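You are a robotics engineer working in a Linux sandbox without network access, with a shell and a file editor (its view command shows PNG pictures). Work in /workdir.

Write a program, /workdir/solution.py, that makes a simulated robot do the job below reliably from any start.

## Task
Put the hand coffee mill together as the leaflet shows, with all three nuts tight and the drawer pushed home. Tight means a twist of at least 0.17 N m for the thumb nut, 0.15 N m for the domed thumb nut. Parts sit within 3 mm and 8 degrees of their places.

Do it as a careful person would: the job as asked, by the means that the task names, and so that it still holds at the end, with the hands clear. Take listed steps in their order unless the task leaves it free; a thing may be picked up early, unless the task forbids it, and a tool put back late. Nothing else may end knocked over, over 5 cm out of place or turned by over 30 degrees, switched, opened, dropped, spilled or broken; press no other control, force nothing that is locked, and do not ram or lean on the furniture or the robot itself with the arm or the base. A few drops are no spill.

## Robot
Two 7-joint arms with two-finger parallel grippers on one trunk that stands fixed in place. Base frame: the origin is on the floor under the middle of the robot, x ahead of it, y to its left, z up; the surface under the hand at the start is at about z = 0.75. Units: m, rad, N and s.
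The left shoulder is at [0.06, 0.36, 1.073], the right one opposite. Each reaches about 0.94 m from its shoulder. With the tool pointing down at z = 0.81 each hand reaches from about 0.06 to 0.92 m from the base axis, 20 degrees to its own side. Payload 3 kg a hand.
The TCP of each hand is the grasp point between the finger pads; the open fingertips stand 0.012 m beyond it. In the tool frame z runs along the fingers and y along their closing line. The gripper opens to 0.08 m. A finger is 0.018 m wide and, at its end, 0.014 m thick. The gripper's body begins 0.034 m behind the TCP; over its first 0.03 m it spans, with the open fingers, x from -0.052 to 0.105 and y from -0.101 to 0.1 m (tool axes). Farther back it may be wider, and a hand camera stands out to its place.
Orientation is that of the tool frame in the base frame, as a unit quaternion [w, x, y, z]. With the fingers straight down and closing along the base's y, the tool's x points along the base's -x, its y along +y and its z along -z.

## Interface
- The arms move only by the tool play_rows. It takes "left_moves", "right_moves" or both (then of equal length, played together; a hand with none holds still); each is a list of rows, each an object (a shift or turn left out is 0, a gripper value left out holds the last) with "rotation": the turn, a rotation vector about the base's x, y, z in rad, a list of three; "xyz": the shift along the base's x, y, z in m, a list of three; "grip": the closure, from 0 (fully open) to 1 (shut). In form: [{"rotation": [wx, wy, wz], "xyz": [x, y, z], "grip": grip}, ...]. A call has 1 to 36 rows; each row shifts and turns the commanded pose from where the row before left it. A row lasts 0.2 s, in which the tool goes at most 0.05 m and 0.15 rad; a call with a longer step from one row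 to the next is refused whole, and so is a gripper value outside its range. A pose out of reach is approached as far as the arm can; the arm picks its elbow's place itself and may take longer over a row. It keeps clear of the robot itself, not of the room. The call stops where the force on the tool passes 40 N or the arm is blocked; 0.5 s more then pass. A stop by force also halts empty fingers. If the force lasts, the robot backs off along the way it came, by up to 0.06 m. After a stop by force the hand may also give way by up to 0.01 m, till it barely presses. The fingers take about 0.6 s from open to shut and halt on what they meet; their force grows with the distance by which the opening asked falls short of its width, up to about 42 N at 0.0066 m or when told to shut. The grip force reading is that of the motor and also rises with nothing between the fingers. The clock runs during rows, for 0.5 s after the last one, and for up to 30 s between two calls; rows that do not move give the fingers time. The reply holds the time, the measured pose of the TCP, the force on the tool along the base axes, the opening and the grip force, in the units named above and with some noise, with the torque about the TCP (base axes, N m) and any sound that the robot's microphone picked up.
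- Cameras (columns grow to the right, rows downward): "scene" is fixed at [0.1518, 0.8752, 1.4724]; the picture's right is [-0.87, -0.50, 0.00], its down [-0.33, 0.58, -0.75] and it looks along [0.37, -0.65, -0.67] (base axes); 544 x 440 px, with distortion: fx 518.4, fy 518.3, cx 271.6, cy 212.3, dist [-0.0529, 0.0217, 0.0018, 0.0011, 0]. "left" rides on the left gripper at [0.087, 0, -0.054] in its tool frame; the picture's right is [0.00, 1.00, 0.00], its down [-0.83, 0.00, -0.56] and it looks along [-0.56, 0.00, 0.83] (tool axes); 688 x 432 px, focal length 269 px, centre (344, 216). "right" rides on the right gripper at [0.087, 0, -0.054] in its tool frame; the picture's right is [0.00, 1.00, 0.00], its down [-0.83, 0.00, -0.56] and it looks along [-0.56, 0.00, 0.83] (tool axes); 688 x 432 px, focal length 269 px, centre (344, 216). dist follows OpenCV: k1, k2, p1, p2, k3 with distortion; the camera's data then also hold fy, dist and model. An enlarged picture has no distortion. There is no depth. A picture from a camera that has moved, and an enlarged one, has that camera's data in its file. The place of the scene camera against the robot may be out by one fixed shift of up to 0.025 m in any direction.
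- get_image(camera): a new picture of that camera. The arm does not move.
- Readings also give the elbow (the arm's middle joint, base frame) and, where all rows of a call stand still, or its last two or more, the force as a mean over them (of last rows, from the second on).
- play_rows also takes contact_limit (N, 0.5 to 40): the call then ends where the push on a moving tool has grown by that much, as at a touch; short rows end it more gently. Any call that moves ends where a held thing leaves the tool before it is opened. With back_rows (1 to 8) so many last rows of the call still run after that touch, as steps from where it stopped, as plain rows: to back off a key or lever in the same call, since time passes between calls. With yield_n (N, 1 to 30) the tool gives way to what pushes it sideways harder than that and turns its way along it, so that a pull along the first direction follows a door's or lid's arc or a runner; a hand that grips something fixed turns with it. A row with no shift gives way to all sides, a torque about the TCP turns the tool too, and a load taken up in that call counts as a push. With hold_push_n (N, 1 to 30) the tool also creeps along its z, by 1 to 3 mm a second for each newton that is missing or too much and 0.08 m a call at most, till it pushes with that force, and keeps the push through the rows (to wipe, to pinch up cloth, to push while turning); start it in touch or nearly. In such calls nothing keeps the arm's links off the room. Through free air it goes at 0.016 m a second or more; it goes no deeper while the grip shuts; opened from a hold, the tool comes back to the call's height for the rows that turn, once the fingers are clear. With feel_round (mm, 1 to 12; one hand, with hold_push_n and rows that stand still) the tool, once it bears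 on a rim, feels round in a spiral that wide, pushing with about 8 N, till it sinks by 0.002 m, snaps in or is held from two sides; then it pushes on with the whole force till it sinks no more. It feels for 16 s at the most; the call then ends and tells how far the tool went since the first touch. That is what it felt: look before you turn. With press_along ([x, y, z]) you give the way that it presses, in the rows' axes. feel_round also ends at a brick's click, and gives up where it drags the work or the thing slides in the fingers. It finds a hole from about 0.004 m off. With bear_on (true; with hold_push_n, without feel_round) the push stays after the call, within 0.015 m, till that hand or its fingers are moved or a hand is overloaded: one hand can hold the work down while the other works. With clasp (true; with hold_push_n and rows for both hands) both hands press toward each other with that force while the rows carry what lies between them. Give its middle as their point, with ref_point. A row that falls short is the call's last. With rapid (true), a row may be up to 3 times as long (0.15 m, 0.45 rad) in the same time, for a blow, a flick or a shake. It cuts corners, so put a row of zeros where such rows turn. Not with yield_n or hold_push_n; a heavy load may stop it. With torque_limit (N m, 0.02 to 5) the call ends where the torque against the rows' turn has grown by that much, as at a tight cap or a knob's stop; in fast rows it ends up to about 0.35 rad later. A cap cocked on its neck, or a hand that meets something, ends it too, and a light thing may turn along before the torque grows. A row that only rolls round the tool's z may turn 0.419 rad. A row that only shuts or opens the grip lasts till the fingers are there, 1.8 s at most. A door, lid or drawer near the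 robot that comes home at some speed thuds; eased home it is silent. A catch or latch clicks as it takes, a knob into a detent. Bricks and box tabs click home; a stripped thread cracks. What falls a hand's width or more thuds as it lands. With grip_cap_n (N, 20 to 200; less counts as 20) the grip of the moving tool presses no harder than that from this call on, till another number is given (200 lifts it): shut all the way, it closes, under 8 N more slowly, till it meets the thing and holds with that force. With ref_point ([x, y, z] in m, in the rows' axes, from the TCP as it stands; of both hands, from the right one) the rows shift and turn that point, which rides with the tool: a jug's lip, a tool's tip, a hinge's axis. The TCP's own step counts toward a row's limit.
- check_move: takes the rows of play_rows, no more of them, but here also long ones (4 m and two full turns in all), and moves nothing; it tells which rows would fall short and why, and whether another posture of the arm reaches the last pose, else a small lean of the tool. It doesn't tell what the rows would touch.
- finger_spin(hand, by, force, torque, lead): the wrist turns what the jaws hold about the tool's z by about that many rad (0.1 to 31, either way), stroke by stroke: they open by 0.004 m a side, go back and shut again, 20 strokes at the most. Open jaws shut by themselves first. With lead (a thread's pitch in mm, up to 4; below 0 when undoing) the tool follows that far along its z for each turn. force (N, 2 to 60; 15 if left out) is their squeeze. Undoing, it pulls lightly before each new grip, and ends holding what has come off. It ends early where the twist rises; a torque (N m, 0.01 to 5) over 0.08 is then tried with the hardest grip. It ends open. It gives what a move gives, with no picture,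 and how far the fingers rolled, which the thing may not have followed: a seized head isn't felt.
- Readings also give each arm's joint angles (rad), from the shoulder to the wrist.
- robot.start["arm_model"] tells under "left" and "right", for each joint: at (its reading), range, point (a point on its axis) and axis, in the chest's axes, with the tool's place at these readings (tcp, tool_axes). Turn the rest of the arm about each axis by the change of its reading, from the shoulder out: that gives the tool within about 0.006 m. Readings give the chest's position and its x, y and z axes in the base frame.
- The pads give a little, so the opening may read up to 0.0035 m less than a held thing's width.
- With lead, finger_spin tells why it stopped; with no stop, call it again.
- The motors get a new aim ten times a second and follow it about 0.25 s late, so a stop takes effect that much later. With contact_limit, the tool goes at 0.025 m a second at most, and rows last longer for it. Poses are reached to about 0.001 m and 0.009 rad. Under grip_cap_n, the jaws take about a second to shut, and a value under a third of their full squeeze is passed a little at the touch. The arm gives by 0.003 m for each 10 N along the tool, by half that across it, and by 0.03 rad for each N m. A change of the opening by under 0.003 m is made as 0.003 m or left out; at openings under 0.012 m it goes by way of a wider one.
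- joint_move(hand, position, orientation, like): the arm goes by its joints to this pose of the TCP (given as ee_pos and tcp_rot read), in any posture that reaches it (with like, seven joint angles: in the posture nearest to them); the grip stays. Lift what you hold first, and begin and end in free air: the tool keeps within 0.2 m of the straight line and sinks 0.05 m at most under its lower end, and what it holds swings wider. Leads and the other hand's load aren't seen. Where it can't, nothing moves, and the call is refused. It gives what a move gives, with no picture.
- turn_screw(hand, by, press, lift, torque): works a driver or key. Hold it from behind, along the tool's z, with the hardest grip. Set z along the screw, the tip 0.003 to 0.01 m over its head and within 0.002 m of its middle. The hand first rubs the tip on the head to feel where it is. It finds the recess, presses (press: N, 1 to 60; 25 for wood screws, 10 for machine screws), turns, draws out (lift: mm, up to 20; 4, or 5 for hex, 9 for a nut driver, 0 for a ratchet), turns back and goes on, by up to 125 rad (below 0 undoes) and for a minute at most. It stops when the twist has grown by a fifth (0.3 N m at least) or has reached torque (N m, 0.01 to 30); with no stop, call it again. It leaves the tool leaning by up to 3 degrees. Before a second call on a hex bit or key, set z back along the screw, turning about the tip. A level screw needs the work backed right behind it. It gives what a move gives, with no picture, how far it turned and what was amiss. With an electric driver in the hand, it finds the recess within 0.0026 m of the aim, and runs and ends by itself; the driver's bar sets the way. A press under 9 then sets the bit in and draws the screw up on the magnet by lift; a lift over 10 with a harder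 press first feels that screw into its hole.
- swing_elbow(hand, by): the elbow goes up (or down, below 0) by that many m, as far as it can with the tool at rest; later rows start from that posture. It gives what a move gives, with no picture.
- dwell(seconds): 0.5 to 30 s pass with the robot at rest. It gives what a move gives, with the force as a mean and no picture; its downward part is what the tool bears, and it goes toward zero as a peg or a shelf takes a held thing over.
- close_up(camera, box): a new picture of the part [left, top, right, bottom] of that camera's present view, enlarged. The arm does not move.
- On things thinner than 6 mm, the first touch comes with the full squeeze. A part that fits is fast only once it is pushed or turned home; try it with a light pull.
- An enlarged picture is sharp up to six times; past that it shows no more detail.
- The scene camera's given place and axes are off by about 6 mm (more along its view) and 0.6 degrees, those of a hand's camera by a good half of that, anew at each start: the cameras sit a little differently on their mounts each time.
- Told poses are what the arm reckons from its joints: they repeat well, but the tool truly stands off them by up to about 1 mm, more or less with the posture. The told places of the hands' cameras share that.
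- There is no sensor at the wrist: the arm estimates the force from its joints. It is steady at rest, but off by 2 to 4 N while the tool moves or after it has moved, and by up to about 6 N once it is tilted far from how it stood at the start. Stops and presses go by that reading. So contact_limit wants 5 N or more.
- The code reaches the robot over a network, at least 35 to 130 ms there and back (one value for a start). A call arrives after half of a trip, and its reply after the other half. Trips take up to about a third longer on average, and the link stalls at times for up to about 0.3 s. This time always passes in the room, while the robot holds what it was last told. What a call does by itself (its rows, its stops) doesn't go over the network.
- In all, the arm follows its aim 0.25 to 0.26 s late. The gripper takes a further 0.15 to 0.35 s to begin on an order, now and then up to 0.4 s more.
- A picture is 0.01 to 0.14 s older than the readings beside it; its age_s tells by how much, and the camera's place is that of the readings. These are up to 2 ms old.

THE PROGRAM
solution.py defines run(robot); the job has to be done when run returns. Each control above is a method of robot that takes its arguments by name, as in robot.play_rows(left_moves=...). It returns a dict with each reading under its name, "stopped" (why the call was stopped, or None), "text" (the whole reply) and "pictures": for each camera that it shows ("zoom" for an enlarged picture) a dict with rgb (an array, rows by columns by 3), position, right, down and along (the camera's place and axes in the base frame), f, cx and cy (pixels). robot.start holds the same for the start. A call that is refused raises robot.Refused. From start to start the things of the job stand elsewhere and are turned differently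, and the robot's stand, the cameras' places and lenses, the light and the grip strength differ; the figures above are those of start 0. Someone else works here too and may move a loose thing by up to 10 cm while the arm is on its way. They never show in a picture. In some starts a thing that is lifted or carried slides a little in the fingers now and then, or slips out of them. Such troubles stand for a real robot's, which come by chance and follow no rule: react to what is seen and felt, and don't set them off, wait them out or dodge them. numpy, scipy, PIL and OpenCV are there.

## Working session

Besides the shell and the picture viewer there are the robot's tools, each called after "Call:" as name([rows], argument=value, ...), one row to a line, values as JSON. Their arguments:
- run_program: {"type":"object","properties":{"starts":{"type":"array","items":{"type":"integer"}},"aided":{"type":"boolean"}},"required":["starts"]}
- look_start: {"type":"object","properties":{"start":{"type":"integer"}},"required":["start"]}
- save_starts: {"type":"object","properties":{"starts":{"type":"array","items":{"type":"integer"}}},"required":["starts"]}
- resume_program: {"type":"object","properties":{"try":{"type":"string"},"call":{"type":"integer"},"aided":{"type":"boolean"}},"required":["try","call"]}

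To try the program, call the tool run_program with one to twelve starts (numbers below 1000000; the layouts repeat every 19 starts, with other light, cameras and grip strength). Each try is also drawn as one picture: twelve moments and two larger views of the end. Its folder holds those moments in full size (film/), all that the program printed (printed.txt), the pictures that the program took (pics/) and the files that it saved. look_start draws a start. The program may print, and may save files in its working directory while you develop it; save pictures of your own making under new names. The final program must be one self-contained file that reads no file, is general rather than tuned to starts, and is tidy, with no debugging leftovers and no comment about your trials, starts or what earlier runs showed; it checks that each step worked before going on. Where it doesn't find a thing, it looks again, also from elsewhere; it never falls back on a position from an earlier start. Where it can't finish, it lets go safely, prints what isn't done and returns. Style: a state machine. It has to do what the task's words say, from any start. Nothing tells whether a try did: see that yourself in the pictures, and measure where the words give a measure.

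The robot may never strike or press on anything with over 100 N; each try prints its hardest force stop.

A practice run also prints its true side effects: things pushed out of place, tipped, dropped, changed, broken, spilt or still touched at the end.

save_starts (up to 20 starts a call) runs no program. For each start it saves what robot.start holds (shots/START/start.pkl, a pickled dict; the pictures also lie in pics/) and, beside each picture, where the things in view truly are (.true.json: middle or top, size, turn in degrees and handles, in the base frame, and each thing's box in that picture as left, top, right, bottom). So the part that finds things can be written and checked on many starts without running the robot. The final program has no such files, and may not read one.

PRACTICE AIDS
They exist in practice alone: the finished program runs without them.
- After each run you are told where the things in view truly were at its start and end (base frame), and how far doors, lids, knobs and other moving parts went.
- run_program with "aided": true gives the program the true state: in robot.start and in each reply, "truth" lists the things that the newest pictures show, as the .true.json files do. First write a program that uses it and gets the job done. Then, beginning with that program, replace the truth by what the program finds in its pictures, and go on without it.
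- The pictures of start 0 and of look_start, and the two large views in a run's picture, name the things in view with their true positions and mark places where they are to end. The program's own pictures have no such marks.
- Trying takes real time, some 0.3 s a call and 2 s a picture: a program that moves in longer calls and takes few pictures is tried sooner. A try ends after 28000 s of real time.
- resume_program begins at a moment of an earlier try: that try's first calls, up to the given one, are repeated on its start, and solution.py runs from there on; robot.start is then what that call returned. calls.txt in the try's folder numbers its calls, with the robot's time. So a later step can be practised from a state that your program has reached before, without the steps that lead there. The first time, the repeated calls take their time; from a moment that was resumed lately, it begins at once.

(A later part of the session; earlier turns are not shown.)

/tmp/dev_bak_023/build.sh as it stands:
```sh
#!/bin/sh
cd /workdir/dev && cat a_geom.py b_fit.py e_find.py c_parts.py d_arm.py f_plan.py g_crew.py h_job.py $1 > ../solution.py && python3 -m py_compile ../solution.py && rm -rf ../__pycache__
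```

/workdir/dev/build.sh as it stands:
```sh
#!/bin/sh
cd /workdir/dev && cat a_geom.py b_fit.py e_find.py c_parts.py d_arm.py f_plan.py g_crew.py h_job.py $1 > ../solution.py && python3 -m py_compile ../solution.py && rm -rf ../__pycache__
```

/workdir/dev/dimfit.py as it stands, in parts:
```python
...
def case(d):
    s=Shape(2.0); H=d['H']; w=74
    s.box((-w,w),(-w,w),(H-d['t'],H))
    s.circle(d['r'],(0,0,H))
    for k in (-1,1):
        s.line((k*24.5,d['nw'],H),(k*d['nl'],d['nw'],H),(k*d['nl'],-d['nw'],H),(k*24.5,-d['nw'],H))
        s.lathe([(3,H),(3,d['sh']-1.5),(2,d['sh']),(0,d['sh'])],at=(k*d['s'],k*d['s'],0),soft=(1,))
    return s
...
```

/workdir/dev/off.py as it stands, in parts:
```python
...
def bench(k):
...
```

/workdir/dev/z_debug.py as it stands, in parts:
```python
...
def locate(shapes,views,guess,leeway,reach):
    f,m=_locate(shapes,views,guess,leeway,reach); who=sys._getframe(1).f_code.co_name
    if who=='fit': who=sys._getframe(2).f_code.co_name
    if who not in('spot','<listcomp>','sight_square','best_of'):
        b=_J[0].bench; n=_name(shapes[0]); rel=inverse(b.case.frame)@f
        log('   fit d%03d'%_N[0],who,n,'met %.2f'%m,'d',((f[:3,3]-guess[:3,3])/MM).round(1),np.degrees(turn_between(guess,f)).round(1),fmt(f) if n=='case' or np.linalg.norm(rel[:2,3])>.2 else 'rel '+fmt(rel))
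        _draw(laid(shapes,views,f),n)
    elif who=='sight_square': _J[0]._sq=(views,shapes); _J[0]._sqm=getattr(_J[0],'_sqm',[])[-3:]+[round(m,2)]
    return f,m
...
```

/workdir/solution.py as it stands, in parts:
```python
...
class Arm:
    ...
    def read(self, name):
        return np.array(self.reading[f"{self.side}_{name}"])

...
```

```bash
cd /workdir; cat dev/g_crew.py
```

```text
# --------------------------------------------------------------------------- getting about and looking

# Where the left camera looks down on the table from: its place, and the hand's heading and lean.
STATIONS = [*(((0.5, y, 1.2), 0, 0.46) for y in (0.55, 0.27, 0)),
            *(((0.75, y, 1.2), 0.9 * y - 3.1, 0.6) for y in (0, 0.28, 0.56))]
PERCHES = (LID + 1, LID + 14, LID + 40)     # the heights at which a fallen part may lie on the mill, mm
TABLE_TOP = np.array([[0.2, -0.3], [1.0, 0.85]])

# How far a pose may be out along and about the base's axes, by what is known of it.
LYING = (0.005, 0.005, 0.001, 0.003, 0.003, 0.08)
ANYHOW = (0.003, 0.003, 0.003, 0.04, 0.04, 0.04)
ROUGHLY = (0.006, 0.006, 0.003, 0.12, 0.12, 0.2)
ON_AXIS = (0.0004, 0.0004, 0.003, 0.01, 0.01, 0.04)
MOUNT = (0.004, 0.004, 0.004, 0.006, 0.006, 0.006)
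DISTINCT = 0.24                 # see distinctness
SEEN, PLAIN = 0.45, 0.62        # the share of its edges by which a part counts as found, and as found beyond doubt


class NoWay(Setback):
    """An arm cannot get to where it was to go."""


def upright(frame):
    return pose((*frame[:2, 3], TABLE), yaw=yaw_of(frame))


def distinctness(shape, views, frame):
    """How much better the views bear out a shape at a frame than just beside it; one view alone counts for less."""
    beside = [support(laid([shape], views, shifted(frame, 5 * MM * level(angle)))) for angle in (0.4, 2.5, 4.6)]
    showing = sum(view.shows(carry(frame, shape.points[::9])).mean() > 0.3 for view in views)
    return (support(laid([shape], views, frame)) - np.mean(beside)) * min(showing / 2, 1)


def best_turn(shape, views, frame, most):
    """The frame turned about its z, by no more than so much, if the views plainly favour that; else the frame."""
    turns = [frame @ pose(yaw=angle) for angle in np.linspace(-most, most, 145)]
    scores = [(matches(laid([shape], views, one), 0.3 * MM) - 0.3).sum() for one in turns]
    return turns[np.argmax(scores)] if max(scores) > max(*scores[69:76], 0) + 10 else frame


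def tint_factor(part, views, frame, white):
    """How well the colour at a frame suits a part, from 0 to 1, in the view where it does so best."""
    if part.tint is None:
        return 1
    tints = [tint for tint in (view.tint(part.shape, frame, white) for view in views) if tint is not None]
    return max((math.exp(-(np.linalg.norm(tint - part.tint) / 0.45) ** 4) for tint in tints), default=0)


class Crew:
    """The two arms at the bench: how they get about, and how they find and measure the parts."""

    def __init__(self, robot):
        self.bench = Bench(Arm(robot, "left"), Arm(robot, "right"))
        self.hold = None
        self.opening, self.square, self.ears = opening_shape(), square_shape(), ears_shape()

    # ---- getting about

    def travel(self, arm, goal, opening=None):
        """Takes an arm over everything to a goal; if it cannot simply follow, it changes its posture high up."""
        hold = self.hold if self.hold and self.hold.arm is arm else None
        other = self.bench.other(arm)
        cloud = np.vstack([self.bench.cloud(hold and hold.part), other.cloud(other.tool, other.joints, other.opening)])

        def aloft(tool):
            out = (tool[:3, 3] - arm.pivots[0]) * (1, 1, 0)
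            return pose(arm.pivots[0] + unit(out) * np.clip(np.linalg.norm(out), 0.42, 0.55) + Z * 0.04, tool[:3, :3])

        width = max(arm.opening, opening or 0)
        way = self.bench.route(arm, goal, width, cloud, hold)
        if way is None and arm.solve(aloft(goal)) is not None:
            arm.follow(self.bench.path(arm, aloft(arm.tool), 0, width, cloud, hold))
            if arm.tool[2, 3] > TABLE + 0.33:
                try:
                    arm.swing_to(aloft(goal))
                except Refused:
                    arm.swing_to(stance(arm.tool[:3, 3], arm.bearing(arm.tool[:3, 3])))
                    arm.swing_to(aloft(goal))
                way = self.bench.route(arm, goal, width, cloud, hold)
        if way is None:
            raise NoWay(f"the {arm.side} arm finds no way")
        try:
            arm.follow(way, opening)
        except Blocked:
            self.bench.cruise = min(max(self.bench.cruise, arm.tool[2, 3]) + 0.05, TABLE + 0.35)
            raise
        arm.raise_elbow()
        if apart(arm.tool, goal) > 8 * MM:
            raise NoWay(f"the {arm.side} arm fell short")

    def park(self, arm):
        if apart(arm.tool, arm.parking) > 0.02:
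            self.travel(arm, arm.parking)

    def call_in(self, arm):
        """Makes an arm ready for close work."""
        self.park(self.bench.other(arm))
        if not arm.calibrated:
            self.calibrate(arm, self.circle_case(arm), [self.bench.case.frame])

    # ---- pictures

    def screened(self, view):
        view.screens[1:] = [(part.shape, part.frame) for part in self.bench.seen()]
        return view

    def look(self, arm, part=None, margin=9 * MM):
        """A view from where the hand is, enlarged round a part if one is given."""
        if self.hold:
            self.hold.part.frame = self.hold.arm.tool @ inverse(self.hold.grip)
        return self.screened(arm.look(part and part.corners(margin)))

    def look_from(self, arm, tools, part=None):
        """A view from the first of these tool poses that the arm gets to; None if there is none."""
        for tool in islice(tools, 3):
            with suppress(NoWay, Refused):
                self.travel(arm, tool, SPAN)
                return self.look(arm, part, 15 * MM)
        return None

    def tour(self, steps):
        """For each station, the views from these steps beside it."""
        arm, groups = self.bench.left, []
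        self.park(self.bench.right)
        for place, heading, lean in STATIONS:
            tool = stance((0, 0, 0), heading, lean)
            tool = shifted(tool, place - (tool @ CAMERA)[:3, 3])
            groups.append([self.look_from(arm, [shifted(tool, step)]) for step in steps])
        return [group for group in groups if all(group)]

    # ---- the case

    def circle_case(self, arm):
        """Close views of the case from each side that the arm can reach."""
        case, views = self.bench.case, []
        bearing = arm.bearing(case.frame[:3, 3])
        asides = sorted(wrap(yaw_of(case.frame) - bearing + k * math.pi / 2 - 0.7 * arm.handed) for k in range(4))
        for aside in asides[::int(arm.handed)]:
            heading = bearing + aside + 0.7 * arm.handed
            tools = self.bench.viewpoints(arm, carry(case.frame, Z * 0.07), 0.11, heading, (-0.3, 0, 0.3))
            views.append(self.look_from(arm, tools, case))
        return [view for view in views if view]

    def calibrate(self, arm, views, guesses, reach=0.012):
        """Works out together how a camera sits on its hand and where the case stands, near one of some guesses."""
        case = self.bench.case

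        def fit(guess):
            def place(numbers):
                frame, mount = nudged(guess, numbers[:6]), nudged(arm.mount, numbers[6:])
                return [(view, case.shape, inverse(view.told @ mount) @ frame) for view in views]

            numbers, met = adjust(place, np.zeros(12), (0.01, 0.01, 0.0005, 0.001, 0.001, 0.05, *MOUNT), reach)
            return met, nudged(guess, numbers[:6]), nudged(arm.mount, numbers[6:])

        fits = [fit(upright(guess)) for guess in guesses if len(views) > 1]
        met, frame, mount = max(fits, key=lambda entry: entry[0], default=(0, None, None))
        if met < SEEN:
            case.known = False
            raise Setback("the case is not to be seen")
        arm.mount, arm.calibrated = mount, True
        self.bench.note(case, frame)
        for view in views:
            view.camera = view.told @ mount

    def orient_case(self, views):
        """Of the bare case's four sides, finds the one with the drawer's opening."""
        case = self.bench.case
        if self.bench.spindle.mounted:
            return
        frames = [case.frame @ pose(yaw=k * math.pi / 2) for k in range(4)]
        tops = [support(laid([case.shape], views, frame)) for frame in frames[:2]]
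        fronts = frames[int(np.argmax(tops))::2]
        self.bench.note(case, max(fronts, key=lambda frame: (matches(laid([self.opening], views, frame)) - 0.3).sum()))

    def face_case(self, arm, heading):
        """Measures the case with the hand turned about as it will be for its work there."""
        target = carry(self.bench.case.frame, Z * 0.07)
        if self.look_from(arm, self.bench.viewpoints(arm, target, 0.11, heading, (-0.3, 0))):
            self.sight_case(arm)

    def sight_case(self, arm):
        """Measures the case afresh from where the hand is."""
        case, shapes = self.bench.case, [self.bench.case.shape, self.opening]
        view = self.look(arm, case)
        guess = shifted(upright(case.frame), Z * np.clip(case.frame[2, 3] - TABLE, -1.5 * MM, 1.5 * MM))
        for reach in (3 * MM, 12 * MM):
            frame, met = locate(shapes, [view], guess, LYING, reach)
            if met > SEEN:
                self.bench.place_case(frame)
                return
        case.known = False
        raise Setback("the case is not where it was seen")

    def sight_square(self, arm):
        """Measures where the spindle's upper end stands and, if its square is in plain sight, how that is turned;
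        tells whether it is."""
        spindle = self.bench.spindle
        guess = pose(carry(self.bench.case.frame @ spindle.entry, Z * SQUARE * MM), yaw=yaw_of(spindle.frame))
        view = self.screened(arm.look(guess[:3, 3] + 0.018 * np.vstack([np.eye(3), -np.eye(3)])))
        view.screens = [screen for screen in view.screens if screen[0] is not spindle.shape]
        fits = [locate([self.square], [view], guess @ pose(yaw=yaw), (0.002, 0.002, 0.0003, 0, 0, 0.3), 4 * MM)
                for yaw in np.radians((0, 22, 45, 67))]
        frame, met = max(fits, key=lambda fit: fit[1])
        plain = met > PLAIN and view.shows(carry(frame, list(product(*self.square.boxes[0].T)))).mean() > 0.7
        if met > SEEN:
            spindle.frame = pose(frame[:3, 3] - Z * SQUARE * MM, yaw=yaw_of(frame if plain else guess))
        return plain

    # ---- the other parts

    def fit(self, part, views, guess, leeway, reach):
        """Locates a part. The lugs alone show how the ring burr is turned, so they are looked for all round."""
        frame, met = locate([part.shape], views, guess, leeway, reach)
        if part is self.bench.ring:
            turned = best_turn(self.ears, views, frame, math.pi / 2)
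            if turned is not frame:
                return locate([part.shape], views, turned, leeway, reach)
        return frame, met

    def sight(self, arm, part, leeway, reaches=(4 * MM, 10 * MM), grip=None):
        """Measures a part afresh from where the hand is. Given a grip, it may have swung about the closing line."""
        view, guesses, best = self.look(arm, part), [part.frame], SEEN
        if grip is not None:
            tool = part.frame @ grip
            guesses += [pivoted(part.frame, tool[:3, 3], tool[:3, 1] * angle) for angle in (0.12, -0.12, 0.27, -0.27)]
        for reach, guess in product(reaches, guesses):
            frame, met = self.fit(part, [view], guess, np.array(leeway) * reach / reaches[0], reach)
            if met > best:
                part.frame, best = frame, met
            if met > PLAIN:
                break
        return best > SEEN

    def sight_crank(self, arm):
        """Measures how the mounted crank is turned, if enough of it is in sight."""
        crank = self.bench.crank
        view = self.look(arm, crank, 25 * MM)
        frame, met = locate([crank.shape], [view], best_turn(crank.shape, [view], crank.frame, 0.5),
                            (0.0005, 0.0005, 0.001, 0.01, 0.01, 0.05), 4 * MM)
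        if met > SEEN:
            crank.frame = frame

    def gauge(self):
        """Measures how the held part sits between the fingers, and tells whether it could."""
        arm, part = self.hold.arm, self.hold.part
        seen = self.sight(arm, part, ANYHOW, grip=self.hold.grip)
        self.hold = self.hold._replace(grip=inverse(part.frame) @ arm.tool)
        return seen

    def spot(self, part, views, places, most=8):
        """Where views from afar may show a part, as (score, frame), the likeliest first.

        Each place is a way of lying, the height of a surface and an area on it.
        """
        def rated(score, frame, seen_in):
            return score * tint_factor(part, seen_in, frame, self.bench.left.white), frame

        def free(frame):
            solid = carry(frame, part.shape.cloud[::7])
            taller = self.bench.fixed[self.bench.fixed[:, 2] > solid[:, 2].max() + 0.06]
            return ((taken.query(solid[solid[:, 2] > solid[:, 2].min() + 6 * MM])[0] < 3 * MM).mean() < 0.2
                    and (np.linalg.norm((taller - part.middle(frame))[:, :2], axis=1) > 8 * MM).all())

        taken = cKDTree(np.vstack([np.zeros((1, 3)), *(one.cloud for one in self.bench.seen())]))
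        found = [rated(*entry, [view]) for view in map(self.screened, views) for place in places
                 for entry in scan(view, *place)]
        frames = []
        for _, frame in sorted(found, key=lambda entry: -entry[0]):
            if free(frame) and not any(apart(frame, one) < 8 * MM and np.allclose(frame, one, atol=0.3) for one in frames):
                frames.append(frame)
            if len(frames) == most:
                break
        leeway = LYING if all(height == TABLE for _, height, _ in places) else ROUGHLY
        fits = filter(free, (locate([part.shape], views, frame, leeway, 6 * MM)[0] for frame in frames))
        return sorted((rated(distinctness(part.shape, views, frame), frame, views) for frame in fits),
                      key=lambda entry: -entry[0])

    def make_out(self, part, views, guesses):
        """The pose near some guesses that close views bear out best, and how well; the part may lie in another way."""
        def merit(frame):
            met = matches(laid([part.shape], views, frame))
            return (met - (0.25 if tilt_of(frame) < 0.1 else 0.3)).sum() - 1e3 * (lowest(part.shape, frame) < TABLE - 4 * MM)

        def best_of(frames):
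            return max((self.fit(part, views, frame, ROUGHLY, 8 * MM) for frame in frames), key=lambda fit: merit(fit[0]))

        frame, met = best_of(guesses)
        if met < PLAIN or tilt_of(frame) > 0.1:
            area = part.middle(guesses[0])[:2] + [[-0.024], [0.024]]
            rivals = self.spot(part, views, [(rest, lowest(part.shape, guesses[0]), area) for rest in part.rests], 5)
            frame, met = best_of([frame, *(one for _, one in rivals)])
        for _ in range(2):
            if met < PLAIN:
                axes = [*frame[:3, :3].T, *-frame[:3, :3].T]
                frame, met = best_of([frame, *(pivoted(frame, part.middle(frame), 0.25 * axis) for axis in axes)])
        return frame, met * (lowest(part.shape, frame) > TABLE - 4 * MM)

    def stands(self, part, frame):
        """An arm that can look closely at a part at a frame, and its viewpoints on two sides of it."""
        target, radius = part.middle(frame), np.ptp(part.shape.bounds, axis=0).max() / 2
        for arm in self.bench.arms:
            headings = arm.bearing(target) + np.array([0.7, -0.9]) * -arm.handed
            sides = [list(islice(self.bench.viewpoints(arm, target, radius, one, (0, 0.3)), 3)) for one in headings]
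            if all(sides):
                return arm, sides
        return None

    def examine(self, part, *guesses):
        """Looks closely whether a part lies near some guesses, and takes note of it if so; None if no arm can."""
        part.frame = guesses[0]
        arm, sides = self.stands(part, part.frame) or (None, None)
        if arm is None:
            return None
        self.call_in(arm)
        views = [view for view in (self.look_from(arm, tools, part) for tools in sides) if view]
        frame, met = self.make_out(part, views, guesses) if views else (None, 0)
        if met > PLAIN or met > SEEN and met * tint_factor(part, views, frame, arm.white) > SEEN:
            self.bench.note(part, frame)
        return part.known

    def confirm(self, part, spots):
        """Examines the likeliest spots, those last that have been in vain before, till one holds the part."""
        def tries(frame):
            return sum(np.linalg.norm((part.middle(frame) - place)[:2]) < 15 * MM for place in part.in_vain)

        frames, looks = [frame for score, frame in spots if score > DISTINCT / 2], 0
        while frames and looks < 3 and not part.known:
            frame = frames.pop(int(np.argmin([tries(one) for one in frames])))
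            looks += self.examine(part, frame) is not None
            part.in_vain = () if part.known else (*part.in_vain, part.middle(frame))
        return part.known

    def search(self, part, views, area):
        """Looks for a part in these views, lying in any way on the table or on the mill."""
        spots = self.spot(part, views, [(rest, TABLE, area) for rest in part.rests], 14)
        if part is not self.bench.drawer:
            top = self.bench.case.frame[:2, 3] + [[-0.096], [0.096]]
            spots += self.spot(part, views, [(rest, TABLE + one * MM, top) for rest in part.rests for one in PERCHES], 14)
        return self.confirm(part, sorted(spots, key=lambda entry: -entry[0]))

    def search_near(self, part):
        """Looks for a part round the place where it was last."""
        arm, last = self.bench.left, np.array([*part.middle()[:2], TABLE])
        self.call_in(arm)
        views = self.circle_case(arm) if np.linalg.norm(last - self.bench.case.frame[:3, 3]) < 0.14 else []
        for aside, lean in ((0.6, 0.45), (-2.4, 0.6)):
            tool = stance((0, 0, 0), arm.bearing(last) + aside, lean)
            tools = (shifted(tool, last + Z * 0.36 - back * level(arm.bearing(last)) - (tool @ CAMERA)[:3, 3])
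                     for back in np.arange(0, 0.3, 0.04))
            views.append(self.look_from(arm, (one for one in tools if self.bench.ease(arm, [one], SPAN, self.bench.cloud()))))
        return self.search(part, [view for view in views if view], last[:2] + [[-0.216], [0.216]])

    def search_entry(self, part):
        """Looks for a part on its way into the mill, if that is where it was last."""
        entry, way = self.bench.nearest_entry(part), self.bench.way(part)
        off = (part.frame - entry)[:3, 3] * (1, 1, 0)
        return (np.linalg.norm(np.cross(off, way)) < 0.025 and np.linalg.norm(off) < 0.07
                and self.examine(part, *(shifted(entry, way * (off @ way + step * MM)) for step in (0, 10, -10, 20))))

    def spot_case(self, far):
        """Finds the case in views from the stations."""
        arm, case = self.bench.left, self.bench.case
        mill = [part for part in self.bench.parts if part.mounted]
        for part in (case, *mill):
            part.known = False
        spots = self.spot(case, far, [(case.rests[0], TABLE, TABLE_TOP)], 5)
        for part in mill:
            part.known = True
        if not arm.calibrated:
            self.calibrate(arm, far, [frame for _, frame in spots[:4]])
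        elif spots and spots[0][0] > DISTINCT / 2:
            frame, yaw = spots[0][1], yaw_of(case.frame)
            self.bench.note(case, pose(frame[:3, 3], yaw=yaw + wrap(yaw_of(frame) - yaw, math.pi / 2)))
        self.orient_case(far)

    def measure_case(self, far):
        """Measures the case, and the left camera with it, in views from the stations and in close ones."""
        views = [*map(self.screened, far), *self.circle_case(self.bench.left)]
        self.calibrate(self.bench.left, views, [self.bench.case.frame], 6 * MM)
        self.orient_case(views)

    def find_bottles(self, views):
        """Their smooth sides show poorly in a relief, so they are looked for by their shape."""
        bottle, found = Part("bottle", bottle_shape(), 4, None, []), self.bench.bottles
        for score, frame in self.spot(bottle, views, [(bottle.rests[0], TABLE, TABLE_TOP)], 14):
            if score > DISTINCT / 2 and all(apart(frame, other.frame) > 0.045 for other in found):
                found.append(replace(bottle, shape=bottle_shape(), frame=frame, known=True))

    def survey(self):
        """Finds the parts, the largest first, and the relief of everything else on the table."""
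        def reliefs():
            for view in (view for group in groups for view in group):
                view.camera = view.told @ bench.left.mount
            return np.vstack([relief(group) for group in groups])

        bench, groups = self.bench, self.tour((0 * X, -0.07 * X, 0.07 * Y))
        firsts = [group[0] for group in groups]
        self.spot_case(firsts)
        bench.raise_skyline(reliefs())
        self.measure_case(firsts)
        points = reliefs()
        bench.bottles.clear()
        bench.raise_skyline(points)
        wanted = [part for part in (bench.drawer, bench.hopper, bench.crank, bench.ring, bench.spindle, bench.collar,
                                    *bench.nuts, bench.dome) if not part.known]
        for part in wanted:
            spots, part.frame = self.spot(part, firsts, [(part.rests[0], TABLE, TABLE_TOP)]), None
            if spots and spots[0][0] > DISTINCT:
                bench.note(part, spots[0][1])
        self.find_bottles(firsts)
        bench.raise_skyline(points)
        for part in wanted:
            if not (part.known or self.confirm(part, self.spot(part, firsts, [(part.rests[0], TABLE, TABLE_TOP)]))):
                part.frame = None
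        bench.raise_skyline(points)
```

```bash
cd /workdir; grep -A26 "SETBACK ERROR" runs/029_start67/log.txt | head -30; cat dev/h_job.py
```

```text
  47.9 c40   SETBACK ERROR Traceback (most recent call last):
  File "solution.py", line 2491, in new
    try: r=old(self)
           ~~~^^^^^^
  File "solution.py", line 2062, in survey
    self.crew.survey()
    ~~~~~~~~~~~~~~~~^^
  File "solution.py", line 1965, in survey
    self.spot_case(firsts)
    ~~~~~~~~~~~~~~^^^^^^^^
  File "solution.py", line 1933, in spot_case
    spots = self.spot(case, far, [(case.rests[0], TABLE, TABLE_TOP)], 5)
  File "solution.py", line 2433, in new
    r=old(self,*a,**k); fn(self,r,*a,**k); return r
  File "solution.py", line 1842, in spot
    return sorted((rated(distinctness(part.shape, views, frame), frame, views) for frame in fits),
                  key=lambda entry: -entry[0])
  File "solution.py", line 1842, in <genexpr>
    return sorted((rated(distinctness(part.shape, views, frame), frame, views) for frame in fits),
                                                                                            ^^^^
  File "solution.py", line 1841, in <genexpr>
    fits = filter(free, (locate([part.shape], views, frame, leeway, 6 * MM)[0] for frame in frames))
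                         ~~~~~~^^^^^^^^^^^^^^^^^^^^^^^^^^^^^^^^^^^^^^^^^^^^
  File "solution.py", line 2425, in locate
    b=_J[0].bench; n=_name(shapes[0]); rel=inverse(b.case.frame)@f
                                           ~~~~~~~^^^^^^^^^^^^^^
  File "solution.py", line 42, in inverse
--
  94.0 c76   SETBACK ERROR Traceback (most recent call last):
  File "solution.py", line 2491, in new


# --------------------------------------------------------------------------- the job

TIGHT = 0.2                 # the twist, in N m, that each nut has to withstand
PLINTH = 67 * MM            # how far before its entry the drawer's far end lies on the case's plinth
STEP_UP = 8 * MM            # how much too high it is brought there
HOME = 1.5 * MM             # how near to its seat a nut has to be seen
SETBACKS_A_STEP, MOVES_A_STEP = 10, 16
TIME_ALLOWED = 4000         # s


class NoRoom(Setback):
    """The margins leave a hand no way to do its work."""


class State(Enum):
    SURVEY = auto()         # find the parts and the obstacles
    PLAN = auto()           # choose what to do next
    FIND = auto()           # look for a part whose place is not known
    MEASURE = auto()        # see how the spindle's square is turned
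    GRASP = auto()
    CARRY = auto()
    SEAT = auto()           # put the held part into its place on the mill
    CHECK = auto()          # see that it sits there
    SET_DOWN = auto()       # put the held part on the table
    TIGHTEN = auto()
    PUSH = auto()           # push the drawer home
    RECOVER = auto()        # get free after a setback
    LEAVE = auto()          # take the hands clear and tell what is not done
    END = auto()


class Job:
    """The state machine. Each state is a method that returns the next one, or raises a setback."""

    def __init__(self, robot):
        self.crew = Crew(robot)
        self.bench = self.crew.bench
        self.step = self.bench.case         # the first part of the leaflet that is not done
        self.move = None
        self.ways_out = {}                  # for a hand in a tight place, the pose that frees it
        self.setbacks, self.moves = Counter(), Counter()
        self.surveyed = self.measured = False

    def run(self):
        state = State.SURVEY
        while state is not State.END:
            try:
                state = getattr(self, state.name.lower())()
            except Exception as trouble:
                state = self.take_note(trouble)

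    def take_note(self, trouble):
        """Books a setback; after every few, the whole table is looked over afresh."""
        print(f"{self.step.name}: {trouble}")
        self.setbacks[self.step] += 1
        if self.setbacks[self.step] % 4 == 0:
            self.surveyed = False
        if isinstance(trouble, Dropped):
            self.lose_hold()
        if isinstance(trouble, NoRoom):
            self.bench.caution /= 2
        return State.RECOVER if self.setbacks[self.step] < SETBACKS_A_STEP + 4 else State.LEAVE

    def lose_hold(self):
        hold, self.crew.hold = self.crew.hold, None
        if hold:
            frame = hold.arm.tool @ inverse(hold.grip)
            hold.part.frame, hold.part.known = shifted(frame, Z * (TABLE - lowest(hold.part.shape, frame))), False

    def come_out(self):
        while self.ways_out:
            arm, tool = self.ways_out.popitem()
            arm.go(tool)

    # ---- choosing and finding

    def survey(self):
        self.crew.survey()
        self.surveyed = True
        return State.PLAN

    def missing(self):
        """A part that has to be found before going on."""
        return next((part for part in self.bench.parts
                     if not part.known and (part is self.step or part.frame is not None)), None)

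    def plan(self):
        bench = self.bench
        if all(part.done for part in bench.parts):
            return State.LEAVE
        if self.step.done:
            self.step, bench.caution = next(part for part in bench.parts if not part.done), 1
        part, clock = self.step, max(arm.reading["t"] for arm in bench.arms)
        if self.setbacks[part] >= SETBACKS_A_STEP or self.moves[part] >= MOVES_A_STEP or clock > TIME_ALLOWED:
            return State.LEAVE
        if not self.surveyed:
            return State.SURVEY
        if self.missing():
            return State.FIND
        if part.mounted:
            return State.PUSH if part is bench.drawer else State.TIGHTEN
        if part is bench.crank and not self.measured:
            return State.MEASURE
        self.moves[part] += 1
        if part is bench.case:
            self.move = None if self.moves[part] > 8 or bench.roomy(part.frame, 1 / self.moves[part]) else bench.relocation()
            part.done = self.move is None
            return State.PLAN if part.done else State.GRASP
        self.move = next(filter(None, bench.moves(part)), None)
        if self.move is None:
            part.known, part.spoilt = False, ()
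            raise NoRoom("no hand can get at it")
        return State.GRASP

    def find(self):
        crew, part = self.crew, self.missing()
        if part is self.bench.case:
            views = [view for view, in crew.tour([0 * X])]
            crew.spot_case(views)
            crew.measure_case(views)
            return State.PLAN
        if part.frame is None or not (part is self.step and crew.search_entry(part) or crew.search_near(part)):
            step = 0.05 * level(2.4 * self.setbacks[self.step])
            if not crew.search(part, [view for view, in crew.tour([step])], TABLE_TOP):
                part.frame = None
                raise Setback(f"the {part.name} is nowhere to be seen")
        if part is self.step:
            self.bench.admit(part)
        return State.PLAN

    def measure(self):
        crew, bench, arm = self.crew, self.bench, self.bench.left
        crew.call_in(arm)
        square = carry(bench.spindle.frame, Z * SQUARE * MM)
        for tool in islice(bench.viewpoints(arm, square, 0.01, heading_of(arm.tool), (0,)), 0, None, 3):
            with suppress(NoWay):
                crew.travel(arm, tool)
                crew.sight_case(arm)
                self.measured = crew.sight_square(arm)
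            if self.measured:
                return State.PLAN
        raise Setback("the spindle's square is not to be seen")

    # ---- taking and placing

    def grasp(self):
        crew, hold = self.crew, self.move.hold
        arm, part, before = hold.arm, hold.part, hold.part.frame
        crew.call_in(arm)
        if self.move.fitting and part is self.bench.drawer:
            crew.face_case(arm, heading_of(self.move.goal @ hold.grip))     # the held drawer hides the case
        part.spoilt += (part.frame @ hold.grip,)
        crew.travel(arm, shifted(part.frame @ hold.grip, Z * HOVER), min(hold.width + TO_TAKE, SPAN))
        lying = lowest(part.shape, part.frame) < TABLE + 3 * MM and tilt_of(part.frame) < 0.1
        part.known = crew.sight(arm, part, LYING if lying else ANYHOW)
        if not part.known or apart(part.frame, before) > 5 * MM or np.linalg.norm(turn_between(part.frame, before)) > 0.2:
            part.spoilt = part.spoilt[:-1]
            return State.PLAN
        tool = part.frame @ hold.grip
        self.ways_out[arm] = shifted(tool, Z * HOVER)
        arm.go(shifted(tool, Z * 18 * MM))
        if arm.feel(tool) > 2 * MM:
            raise Setback(f"the fingers met something on the way down to the {part.name}")
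        arm.settle(tool)
        arm.grip(0)
        if not hold.width - 4 * MM < arm.opening < hold.width + 2 * MM:
            arm.grip(min(hold.width + TO_TAKE, SPAN))
            part.known = False
            raise Setback(f"the fingers did not close on the {part.name} as they should")
        crew.hold, part.spoilt = hold._replace(grip=inverse(part.frame) @ arm.tool), ()
        self.ways_out.clear()
        arm.shift(Z * (8 * MM if part is self.bench.case else RISE))
        self.check_hold()
        return State.CARRY

    def check_hold(self):
        if not self.crew.gauge():
            raise Setback(f"the {self.crew.hold.part.name} does not sit in the fingers as it should")

    def carry(self):
        hold, goal = self.crew.hold, self.move.goal
        if not self.move.fitting:
            self.crew.travel(hold.arm, shifted(goal @ hold.grip, Z * 14 * MM))
            return State.SET_DOWN
        if apart(hold.grip, self.move.hold.grip) > 2 * MM or not np.allclose(hold.grip, self.move.hold.grip, atol=0.08):
            goal = self.bench.landing(hold, self.bench.cloud(hold.part), {})[1]
        if goal is None:
            raise Setback(f"the {hold.part.name} has turned in the fingers")
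        gate = shifted(goal @ hold.grip, self.bench.way(hold.part) * hold.part.gates[0] * MM)
        if hold.part in self.bench.nuts:
            for tool in self.bench.round_hopper(hold.arm, gate):
                self.crew.travel(hold.arm, tool)
        self.crew.travel(hold.arm, shifted(gate, Z * STEP_UP) if hold.part is self.bench.drawer else gate)
        return State.SEAT

    def aim(self, gate):
        """The tool pose that puts the held part at its entry, from fresh measures of both."""
        crew, bench = self.crew, self.bench
        arm, part = crew.hold.arm, crew.hold.part
        self.check_hold()
        crew.sight_case(arm)
        over_spindle = part.entry[2, 3] + gate * part.way[2] > 0.13
        if over_spindle:
            crew.sight_square(arm)
        entry = bench.nearest_entry(part)
        if np.linalg.norm(turn_between(part.frame, entry)) > 0.85:
            raise Setback(f"the {part.name} has turned in the fingers")
        if over_spindle:
            entry[:2, 3] = bench.spindle.frame[:2, 3]
        return entry @ crew.hold.grip

    def advance(self, gate, end):
        """Takes the held part from one distance before its entry to a lesser one, or else back; tells which."""
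        arm, part = self.crew.hold.arm, self.crew.hold.part
        tool, way = self.aim(gate), self.bench.way(part)
        if apart(arm.tool, shifted(tool, way * gate)) > 3 * MM:
            arm.go(shifted(tool, way * gate))
            tool = self.aim(gate)
        arm.settle(shifted(tool, way * gate))
        goal, allowed = shifted(tool, way * end), 2 * MM if end > 0 else part.slack - end
        if arm.feel(goal) < allowed or arm.wriggle(goal, -way) < allowed:
            return True
        arm.go(shifted(tool, way * gate))
        return False

    def slide_in(self):
        """Sets the drawer's far end on the plinth, which gives it its height, and slides it in; tells if it went."""
        self.check_hold()
        arm, drawer, grip, _ = self.crew.hold
        entry, way = self.bench.nearest_entry(drawer), self.bench.way(drawer)
        tool = pivoted(entry, entry[:3, 3], entry[:3, 0] * -0.015) @ grip
        for back, up in ((drawer.gates[0] * MM, STEP_UP), (PLINTH, STEP_UP), (PLINTH, 0)):
            arm.settle(shifted(tool, way * back + Z * up))
        return arm.feel(tool) < drawer.slack or arm.wriggle(tool, -way) < drawer.slack

    def seat(self):
        crew, bench = self.crew, self.bench
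        arm, part = crew.hold.arm, crew.hold.part
        way, stops = bench.way(part), np.array([*part.gates, -1]) * MM
        self.ways_out[arm], self.measured = arm.tool, False
        if not (self.slide_in() if part is bench.drawer else
                all(any(self.advance(*stage) for _ in range(3)) for stage in zip(stops, stops[1:]))):
            raise Setback(f"the {part.name} will not go in")
        part.frame, part.mounted = bench.on_way(part, arm.tool @ inverse(crew.hold.grip)), True
        width, crew.hold = crew.hold.width, None
        self.ways_out.clear()
        arm.grip(width + TO_LET_GO)
        arm.shift(Z * RISE)
        arm.shift(way * max(part.gates[0] * MM - RISE, RISE))
        return State.CHECK

    def check(self):
        hold, part = self.move.hold, self.step
        self.crew.sight_case(hold.arm)
        part.known = self.crew.sight(hold.arm, part, (0.001, 0.001, 0.002, 0.03, 0.03, 0.04), grip=hold.grip)
        if not self.bench.admit(part):
            raise Setback(f"the {part.name} does not sit in its place")
        return State.PLAN

    def set_down(self):
        crew, seen = self.crew, self.crew.gauge()
        arm, part, grip, width = crew.hold
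        if seen and np.linalg.norm(turn_between(part.frame, self.move.goal)) < 0.25:
            arm.settle(shifted(self.move.goal @ grip, Z * 10 * MM))
        arm.feel(shifted(arm.tool, Z * (TABLE - 1 * MM - lowest(part.shape, arm.tool @ inverse(grip)))))
        part.frame, crew.hold = arm.tool @ inverse(grip), None
        arm.grip(min(width + TO_LET_GO, SPAN))
        arm.shift(Z * HOVER)
        part.known = tilt_of(part.frame) < 0.3
        if part.known:
            part.frame = upright(part.frame)
            part.known = crew.sight(arm, part, LYING)
        return State.PLAN

    # ---- screwing and pushing

    def over_nut(self, nut, heading):
        """The tool pose that grips a nut on its thread, and how far the nut has yet to go down."""
        crew, bench = self.crew, self.bench
        crew.sight_case(bench.left)
        axis = carry(bench.case.frame, nut.entry[:3, 3])
        nut.frame = pose((*axis[:2], nut.frame[2, 3]))
        if not crew.sight(bench.left, nut, ON_AXIS):
            nut.mounted = nut.known = False
            raise Setback(f"the {nut.name} is not on its thread")
        return bench.screw_tool(nut, nut.frame[:3, 3], heading), nut.frame[2, 3] - axis[2] + nut.rest_of_way * MM

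    def run_down(self, nut, heading, sweep):
        """Screws a nut on till it has come home and the fingers slip on it, then tries whether it is tight."""
        arm = self.bench.left
        tool, gap = self.over_nut(nut, heading)
        arm.go(shifted(tool, Z * 14 * MM))
        if arm.feel(tool) > 2 * MM:
            raise Setback(f"the fingers met something on the way down to the {nut.name}")
        stroke, gaps = arm.stroke_rows(sweep, nut.pinches[0].width * MM, SCREW_OPENING), [gap]
        while len(gaps) < 7 or gaps[-7] - gaps[-1] > 1 * MM:
            arm.settle(tool)
            arm.play(stroke * (36 // len(stroke)))
            tool, gap = self.over_nut(nut, heading)
            gaps.append(gap)
            if max(gaps[-3:]) < HOME:
                arm.settle(tool)
                tight = arm.withstands(TIGHT)
                arm.go(tool)
                if tight:
                    return
        raise Setback(f"the {nut.name} does not go home")

    def stop_crank(self):
        """Puts the right hand in the way of the crank's knob; returns that side and the window left for the nut."""
        crew, bench = self.crew, self.bench
        crew.park(bench.left)
        for least in (FAIR_SWEEP, LEAST_SWEEP):
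            for stop, side, heading, sweep in bench.brakes(bench.cloud(bench.dome, bench.crank), least):
                if abs(wrap(side - yaw_of(bench.crank.frame))) > 0.5:
                    with suppress(NoWay):
                        crew.travel(bench.right, stop @ pose(-Z * STAND_OFF), 0)
                        self.ways_out[bench.right] = bench.right.tool
                        bench.right.go(stop)
                        return side, heading, sweep
        raise NoRoom("there is no room to stop the crank")

    def turn_crank(self, heading, sweep):
        """Turns the crank, by its tight nut, to the side where the leaflet shows it."""
        bench, arm = self.bench, self.bench.left
        for _ in range(12):
            self.crew.sight_crank(arm)
            ahead = wrap(yaw_of(bench.crank.frame) - yaw_of(bench.case.frame) - 3.06) + 3.06
            if ahead < 0.06:
                return
            angle = min(ahead, sweep)
            arm.settle(self.over_nut(bench.dome, heading)[0])
            arm.play(arm.stroke_rows(angle, bench.dome.pinches[0].width * MM, SCREW_OPENING))
            bench.crank.frame = bench.crank.frame @ pose(yaw=-angle)

    def tighten(self):
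        crew, bench, nut = self.crew, self.bench, self.step
        left, right = bench.arms
        if nut is bench.dome:
            side, heading, sweep = self.stop_crank()
        else:
            heading, sweep = bench.window(nut, bench.cloud(nut))
            if sweep < LEAST_SWEEP:
                raise NoRoom("there is no room to turn it")
            crew.call_in(left)
        crew.travel(left, shifted(bench.screw_tool(nut, nut.frame[:3, 3], heading), Z * HOVER), SCREW_OPENING)
        self.ways_out[left] = left.tool
        self.run_down(nut, heading, sweep)
        nut.done = True
        if nut is bench.dome:
            bench.crank.frame = pose(bench.crank.frame[:3, 3], yaw=side + 0.3)
            right.go(self.ways_out.pop(right))
            self.turn_crank(heading, sweep)
        self.come_out()
        return State.PLAN

    def push(self):
        crew, bench, drawer = self.crew, self.bench, self.bench.drawer
        home = drawer.entry[1, 3] + drawer.rest_of_way * MM
        pusher = bench.pusher(bench.cloud(drawer))
        if pusher is None:
            raise NoRoom("there is no room to push it")
        arm, way = pusher[0], bench.way(drawer)
        crew.call_in(arm)
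        grip = inverse(bench.case.frame) @ pusher[1]
        out = home - (inverse(bench.case.frame) @ drawer.frame)[1, 3]
        crew.travel(arm, shifted(bench.case.frame @ grip, way * (max(out, drawer.rest_of_way * MM) + 12 * MM)), 0)
        self.ways_out[arm] = arm.tool
        for beyond in (1, 3, 6, None):
            crew.sight_case(arm)
            seen = crew.sight(arm, drawer, (0.003, 0.003, 0.002, 0.02, 0.02, 0.02))
            if seen and (inverse(bench.case.frame) @ drawer.frame)[1, 3] > home - 1 * MM:
                drawer.done = True
                self.come_out()
                return State.PLAN
            if beyond:
                tool = bench.case.frame @ grip
                arm.feel(shifted(tool, -way * beyond * MM), 20)
                arm.go(self.ways_out[arm])
                drawer.frame = bench.case.frame @ shifted(drawer.entry, Y * drawer.rest_of_way * MM)
        raise Setback("the drawer does not go home")

    # ---- getting free

    def recover(self):
        crew, bench = self.crew, self.bench
        if crew.hold and crew.hold.arm.opening < 0.4 * crew.hold.width:
            self.lose_hold()
        self.come_out()
        hold = crew.hold
        if hold is None:
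            return State.PLAN
        cloud = np.vstack([bench.cloud(hold.part), bench.case.cloud[:0 if hold.part is bench.case else None]])
        here = hold.part.middle(hold.arm.tool @ inverse(hold.grip))
        spots = [here[:2], *bench.free_spots(here, cloud)]
        for goal, _ in bench.set_downs(hold, spots, cloud, heading_of(hold.arm.tool)):
            self.move = Move(hold, goal, False)
            return State.CARRY
        self.move = Move(hold, hold.arm.tool @ inverse(hold.grip), False)
        return State.SET_DOWN

    def leave(self):
        hold, self.crew.hold = self.crew.hold, None
        for arm in self.bench.arms:
            with suppress(Exception):
                if hold and hold.arm is arm:
                    arm.feel(shifted(arm.tool, Z * (TABLE + 15 * MM - arm.tool[2, 3])))
                    arm.grip(min(arm.opening + TO_TAKE, SPAN))
                self.crew.park(arm)
        undone = [part.name for part in self.bench.parts if not part.done]
        print(f"Not done: {', '.join(undone)}." if undone else "The mill is put together.")
        return State.END


def run(robot):
    Job(robot).run()
```

```bash
cd /workdir; python3 - <<'E'
s=open('dev/z_debug.py').read()
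s=s.replace("if who not in('spot','<listcomp>','sight_square','best_of'):","if who not in('spot','<listcomp>','<genexpr>','sight_square','best_of') and _J[0].bench.case.frame is not None:")
open('dev/z_debug.py','w').write(s)
E
sh dev/build.sh z_debug.py; python3 -c "import ast;ast.parse(open('solution.py').read())"; wc -l solution.py
```

```text
2509 solution.py
```

Call:
run_program(starts=[79,80])

```text
start 79: the program ran to its end; ended at 987 s after 602 calls; force stops 0; side effects: none; picture: runs/030_start79/film.png
truly, at the start (base frame, m): mill case middle [0.664, 0.262, 0.802], turned -85.0 degrees; burr spindle middle [0.655, 0.105, 0.808], turned -68.0 degrees; ring burr middle [0.533, 0.33, 0.765], turned -1.0 degrees; hopper middle [0.692, 0.539, 0.777], turned 176.0 degrees; thrust collar middle [0.766, 0.393, 0.754], turned 95.0 degrees; crank middle [0.72, 0.065, 0.769], turned -95.0 degrees; grounds drawer middle [0.492, 0.065, 0.771], turned -1.0 degrees; thumb nut middle [0.666, -0.007, 0.759], turned 155.0 degrees; thumb nut middle [0.785, 0.035, 0.759], turned 41.0 degrees; domed thumb nut middle [0.573, 0.389, 0.76], turned 84.0 degrees; vanilla syrup middle [0.628, -0.165, 0.816], turned -84.0 degrees; mint syrup middle [0.558, -0.24, 0.816], turned -87.0 degrees; cherry syrup middle [0.718, -0.245, 0.816], turned -98.0 degrees
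truly, at the end (base frame, m): mill case middle [0.626, 0.229, 0.802], turned -54.0 degrees; burr spindle middle [0.626, 0.229, 0.862], turned -62.0 degrees; ring burr middle [0.625, 0.228, 0.832], turned -55.0 degrees; hopper middle [0.626, 0.228, 0.864], turned 171.0 degrees; thrust collar middle [0.626, 0.228, 0.895], turned 40.0 degrees; crank middle [0.652, 0.192, 0.918], turned -55.0 degrees; grounds drawer middle [0.61, 0.218, 0.783], turned -54.0 degrees; thumb nut middle [0.707, 0.216, 0.85], turned 137.0 degrees; thumb nut middle [0.545, 0.242, 0.85], turned -106.0 degrees; domed thumb nut middle [0.627, 0.228, 0.919], turned -111.0 degrees
The mill is put together.

start 80: the program ran to its end; ended at 1290 s after 751 calls; force stops 0; side effects: none; picture: runs/030_start80/film.png
truly, at the start (base frame, m): mill case middle [0.695, 0.293, 0.802], turned 57.0 degrees; burr spindle middle [0.625, 0.599, 0.808], turned 93.0 degrees; ring burr middle [0.5, 0.31, 0.765], turned -161.0 degrees; hopper middle [0.429, 0.484, 0.777], turned 103.0 degrees; thrust collar middle [0.529, 0.22, 0.754], turned -83.0 degrees; crank middle [0.621, 0.076, 0.769], turned 99.0 degrees; grounds drawer middle [0.472, 0.026, 0.771], turned 129.0 degrees; thumb nut middle [0.775, 0.089, 0.759], turned -76.0 degrees; thumb nut middle [0.725, 0.098, 0.759], turned 93.0 degrees; domed thumb nut middle [0.464, 0.207, 0.76], turned -128.0 degrees; mint syrup middle [0.558, -0.24, 0.816], turned -87.0 degrees; vanilla syrup middle [0.628, -0.165, 0.816], turned -84.0 degrees; cherry syrup middle [0.718, -0.245, 0.816], turned -98.0 degrees
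truly, at the end (base frame, m): mill case middle [0.665, 0.299, 0.802], turned -1.0 degrees; burr spindle middle [0.667, 0.299, 0.862], turned -98.0 degrees; ring burr middle [0.666, 0.3, 0.832], turned 179.0 degrees; hopper middle [0.667, 0.3, 0.864], turned 44.0 degrees; thrust collar middle [0.667, 0.3, 0.895], turned -80.0 degrees; crank middle [0.711, 0.299, 0.917], turned -1.0 degrees; grounds drawer middle [0.664, 0.28, 0.783], turned -1.0 degrees; thumb nut middle [0.607, 0.242, 0.85], turned -93.0 degrees; thumb nut middle [0.724, 0.357, 0.85], turned 75.0 degrees; domed thumb nut middle [0.668, 0.3, 0.919], turned -76.0 degrees
drawer: the case is not where it was seen
drawer: the case is not where it was seen
drawer: the case is not where it was seen
drawer: the case is not where it was seen
drawer: the case is not where it was seen
drawer: the case is not where it was seen
Not done: drawer.
```

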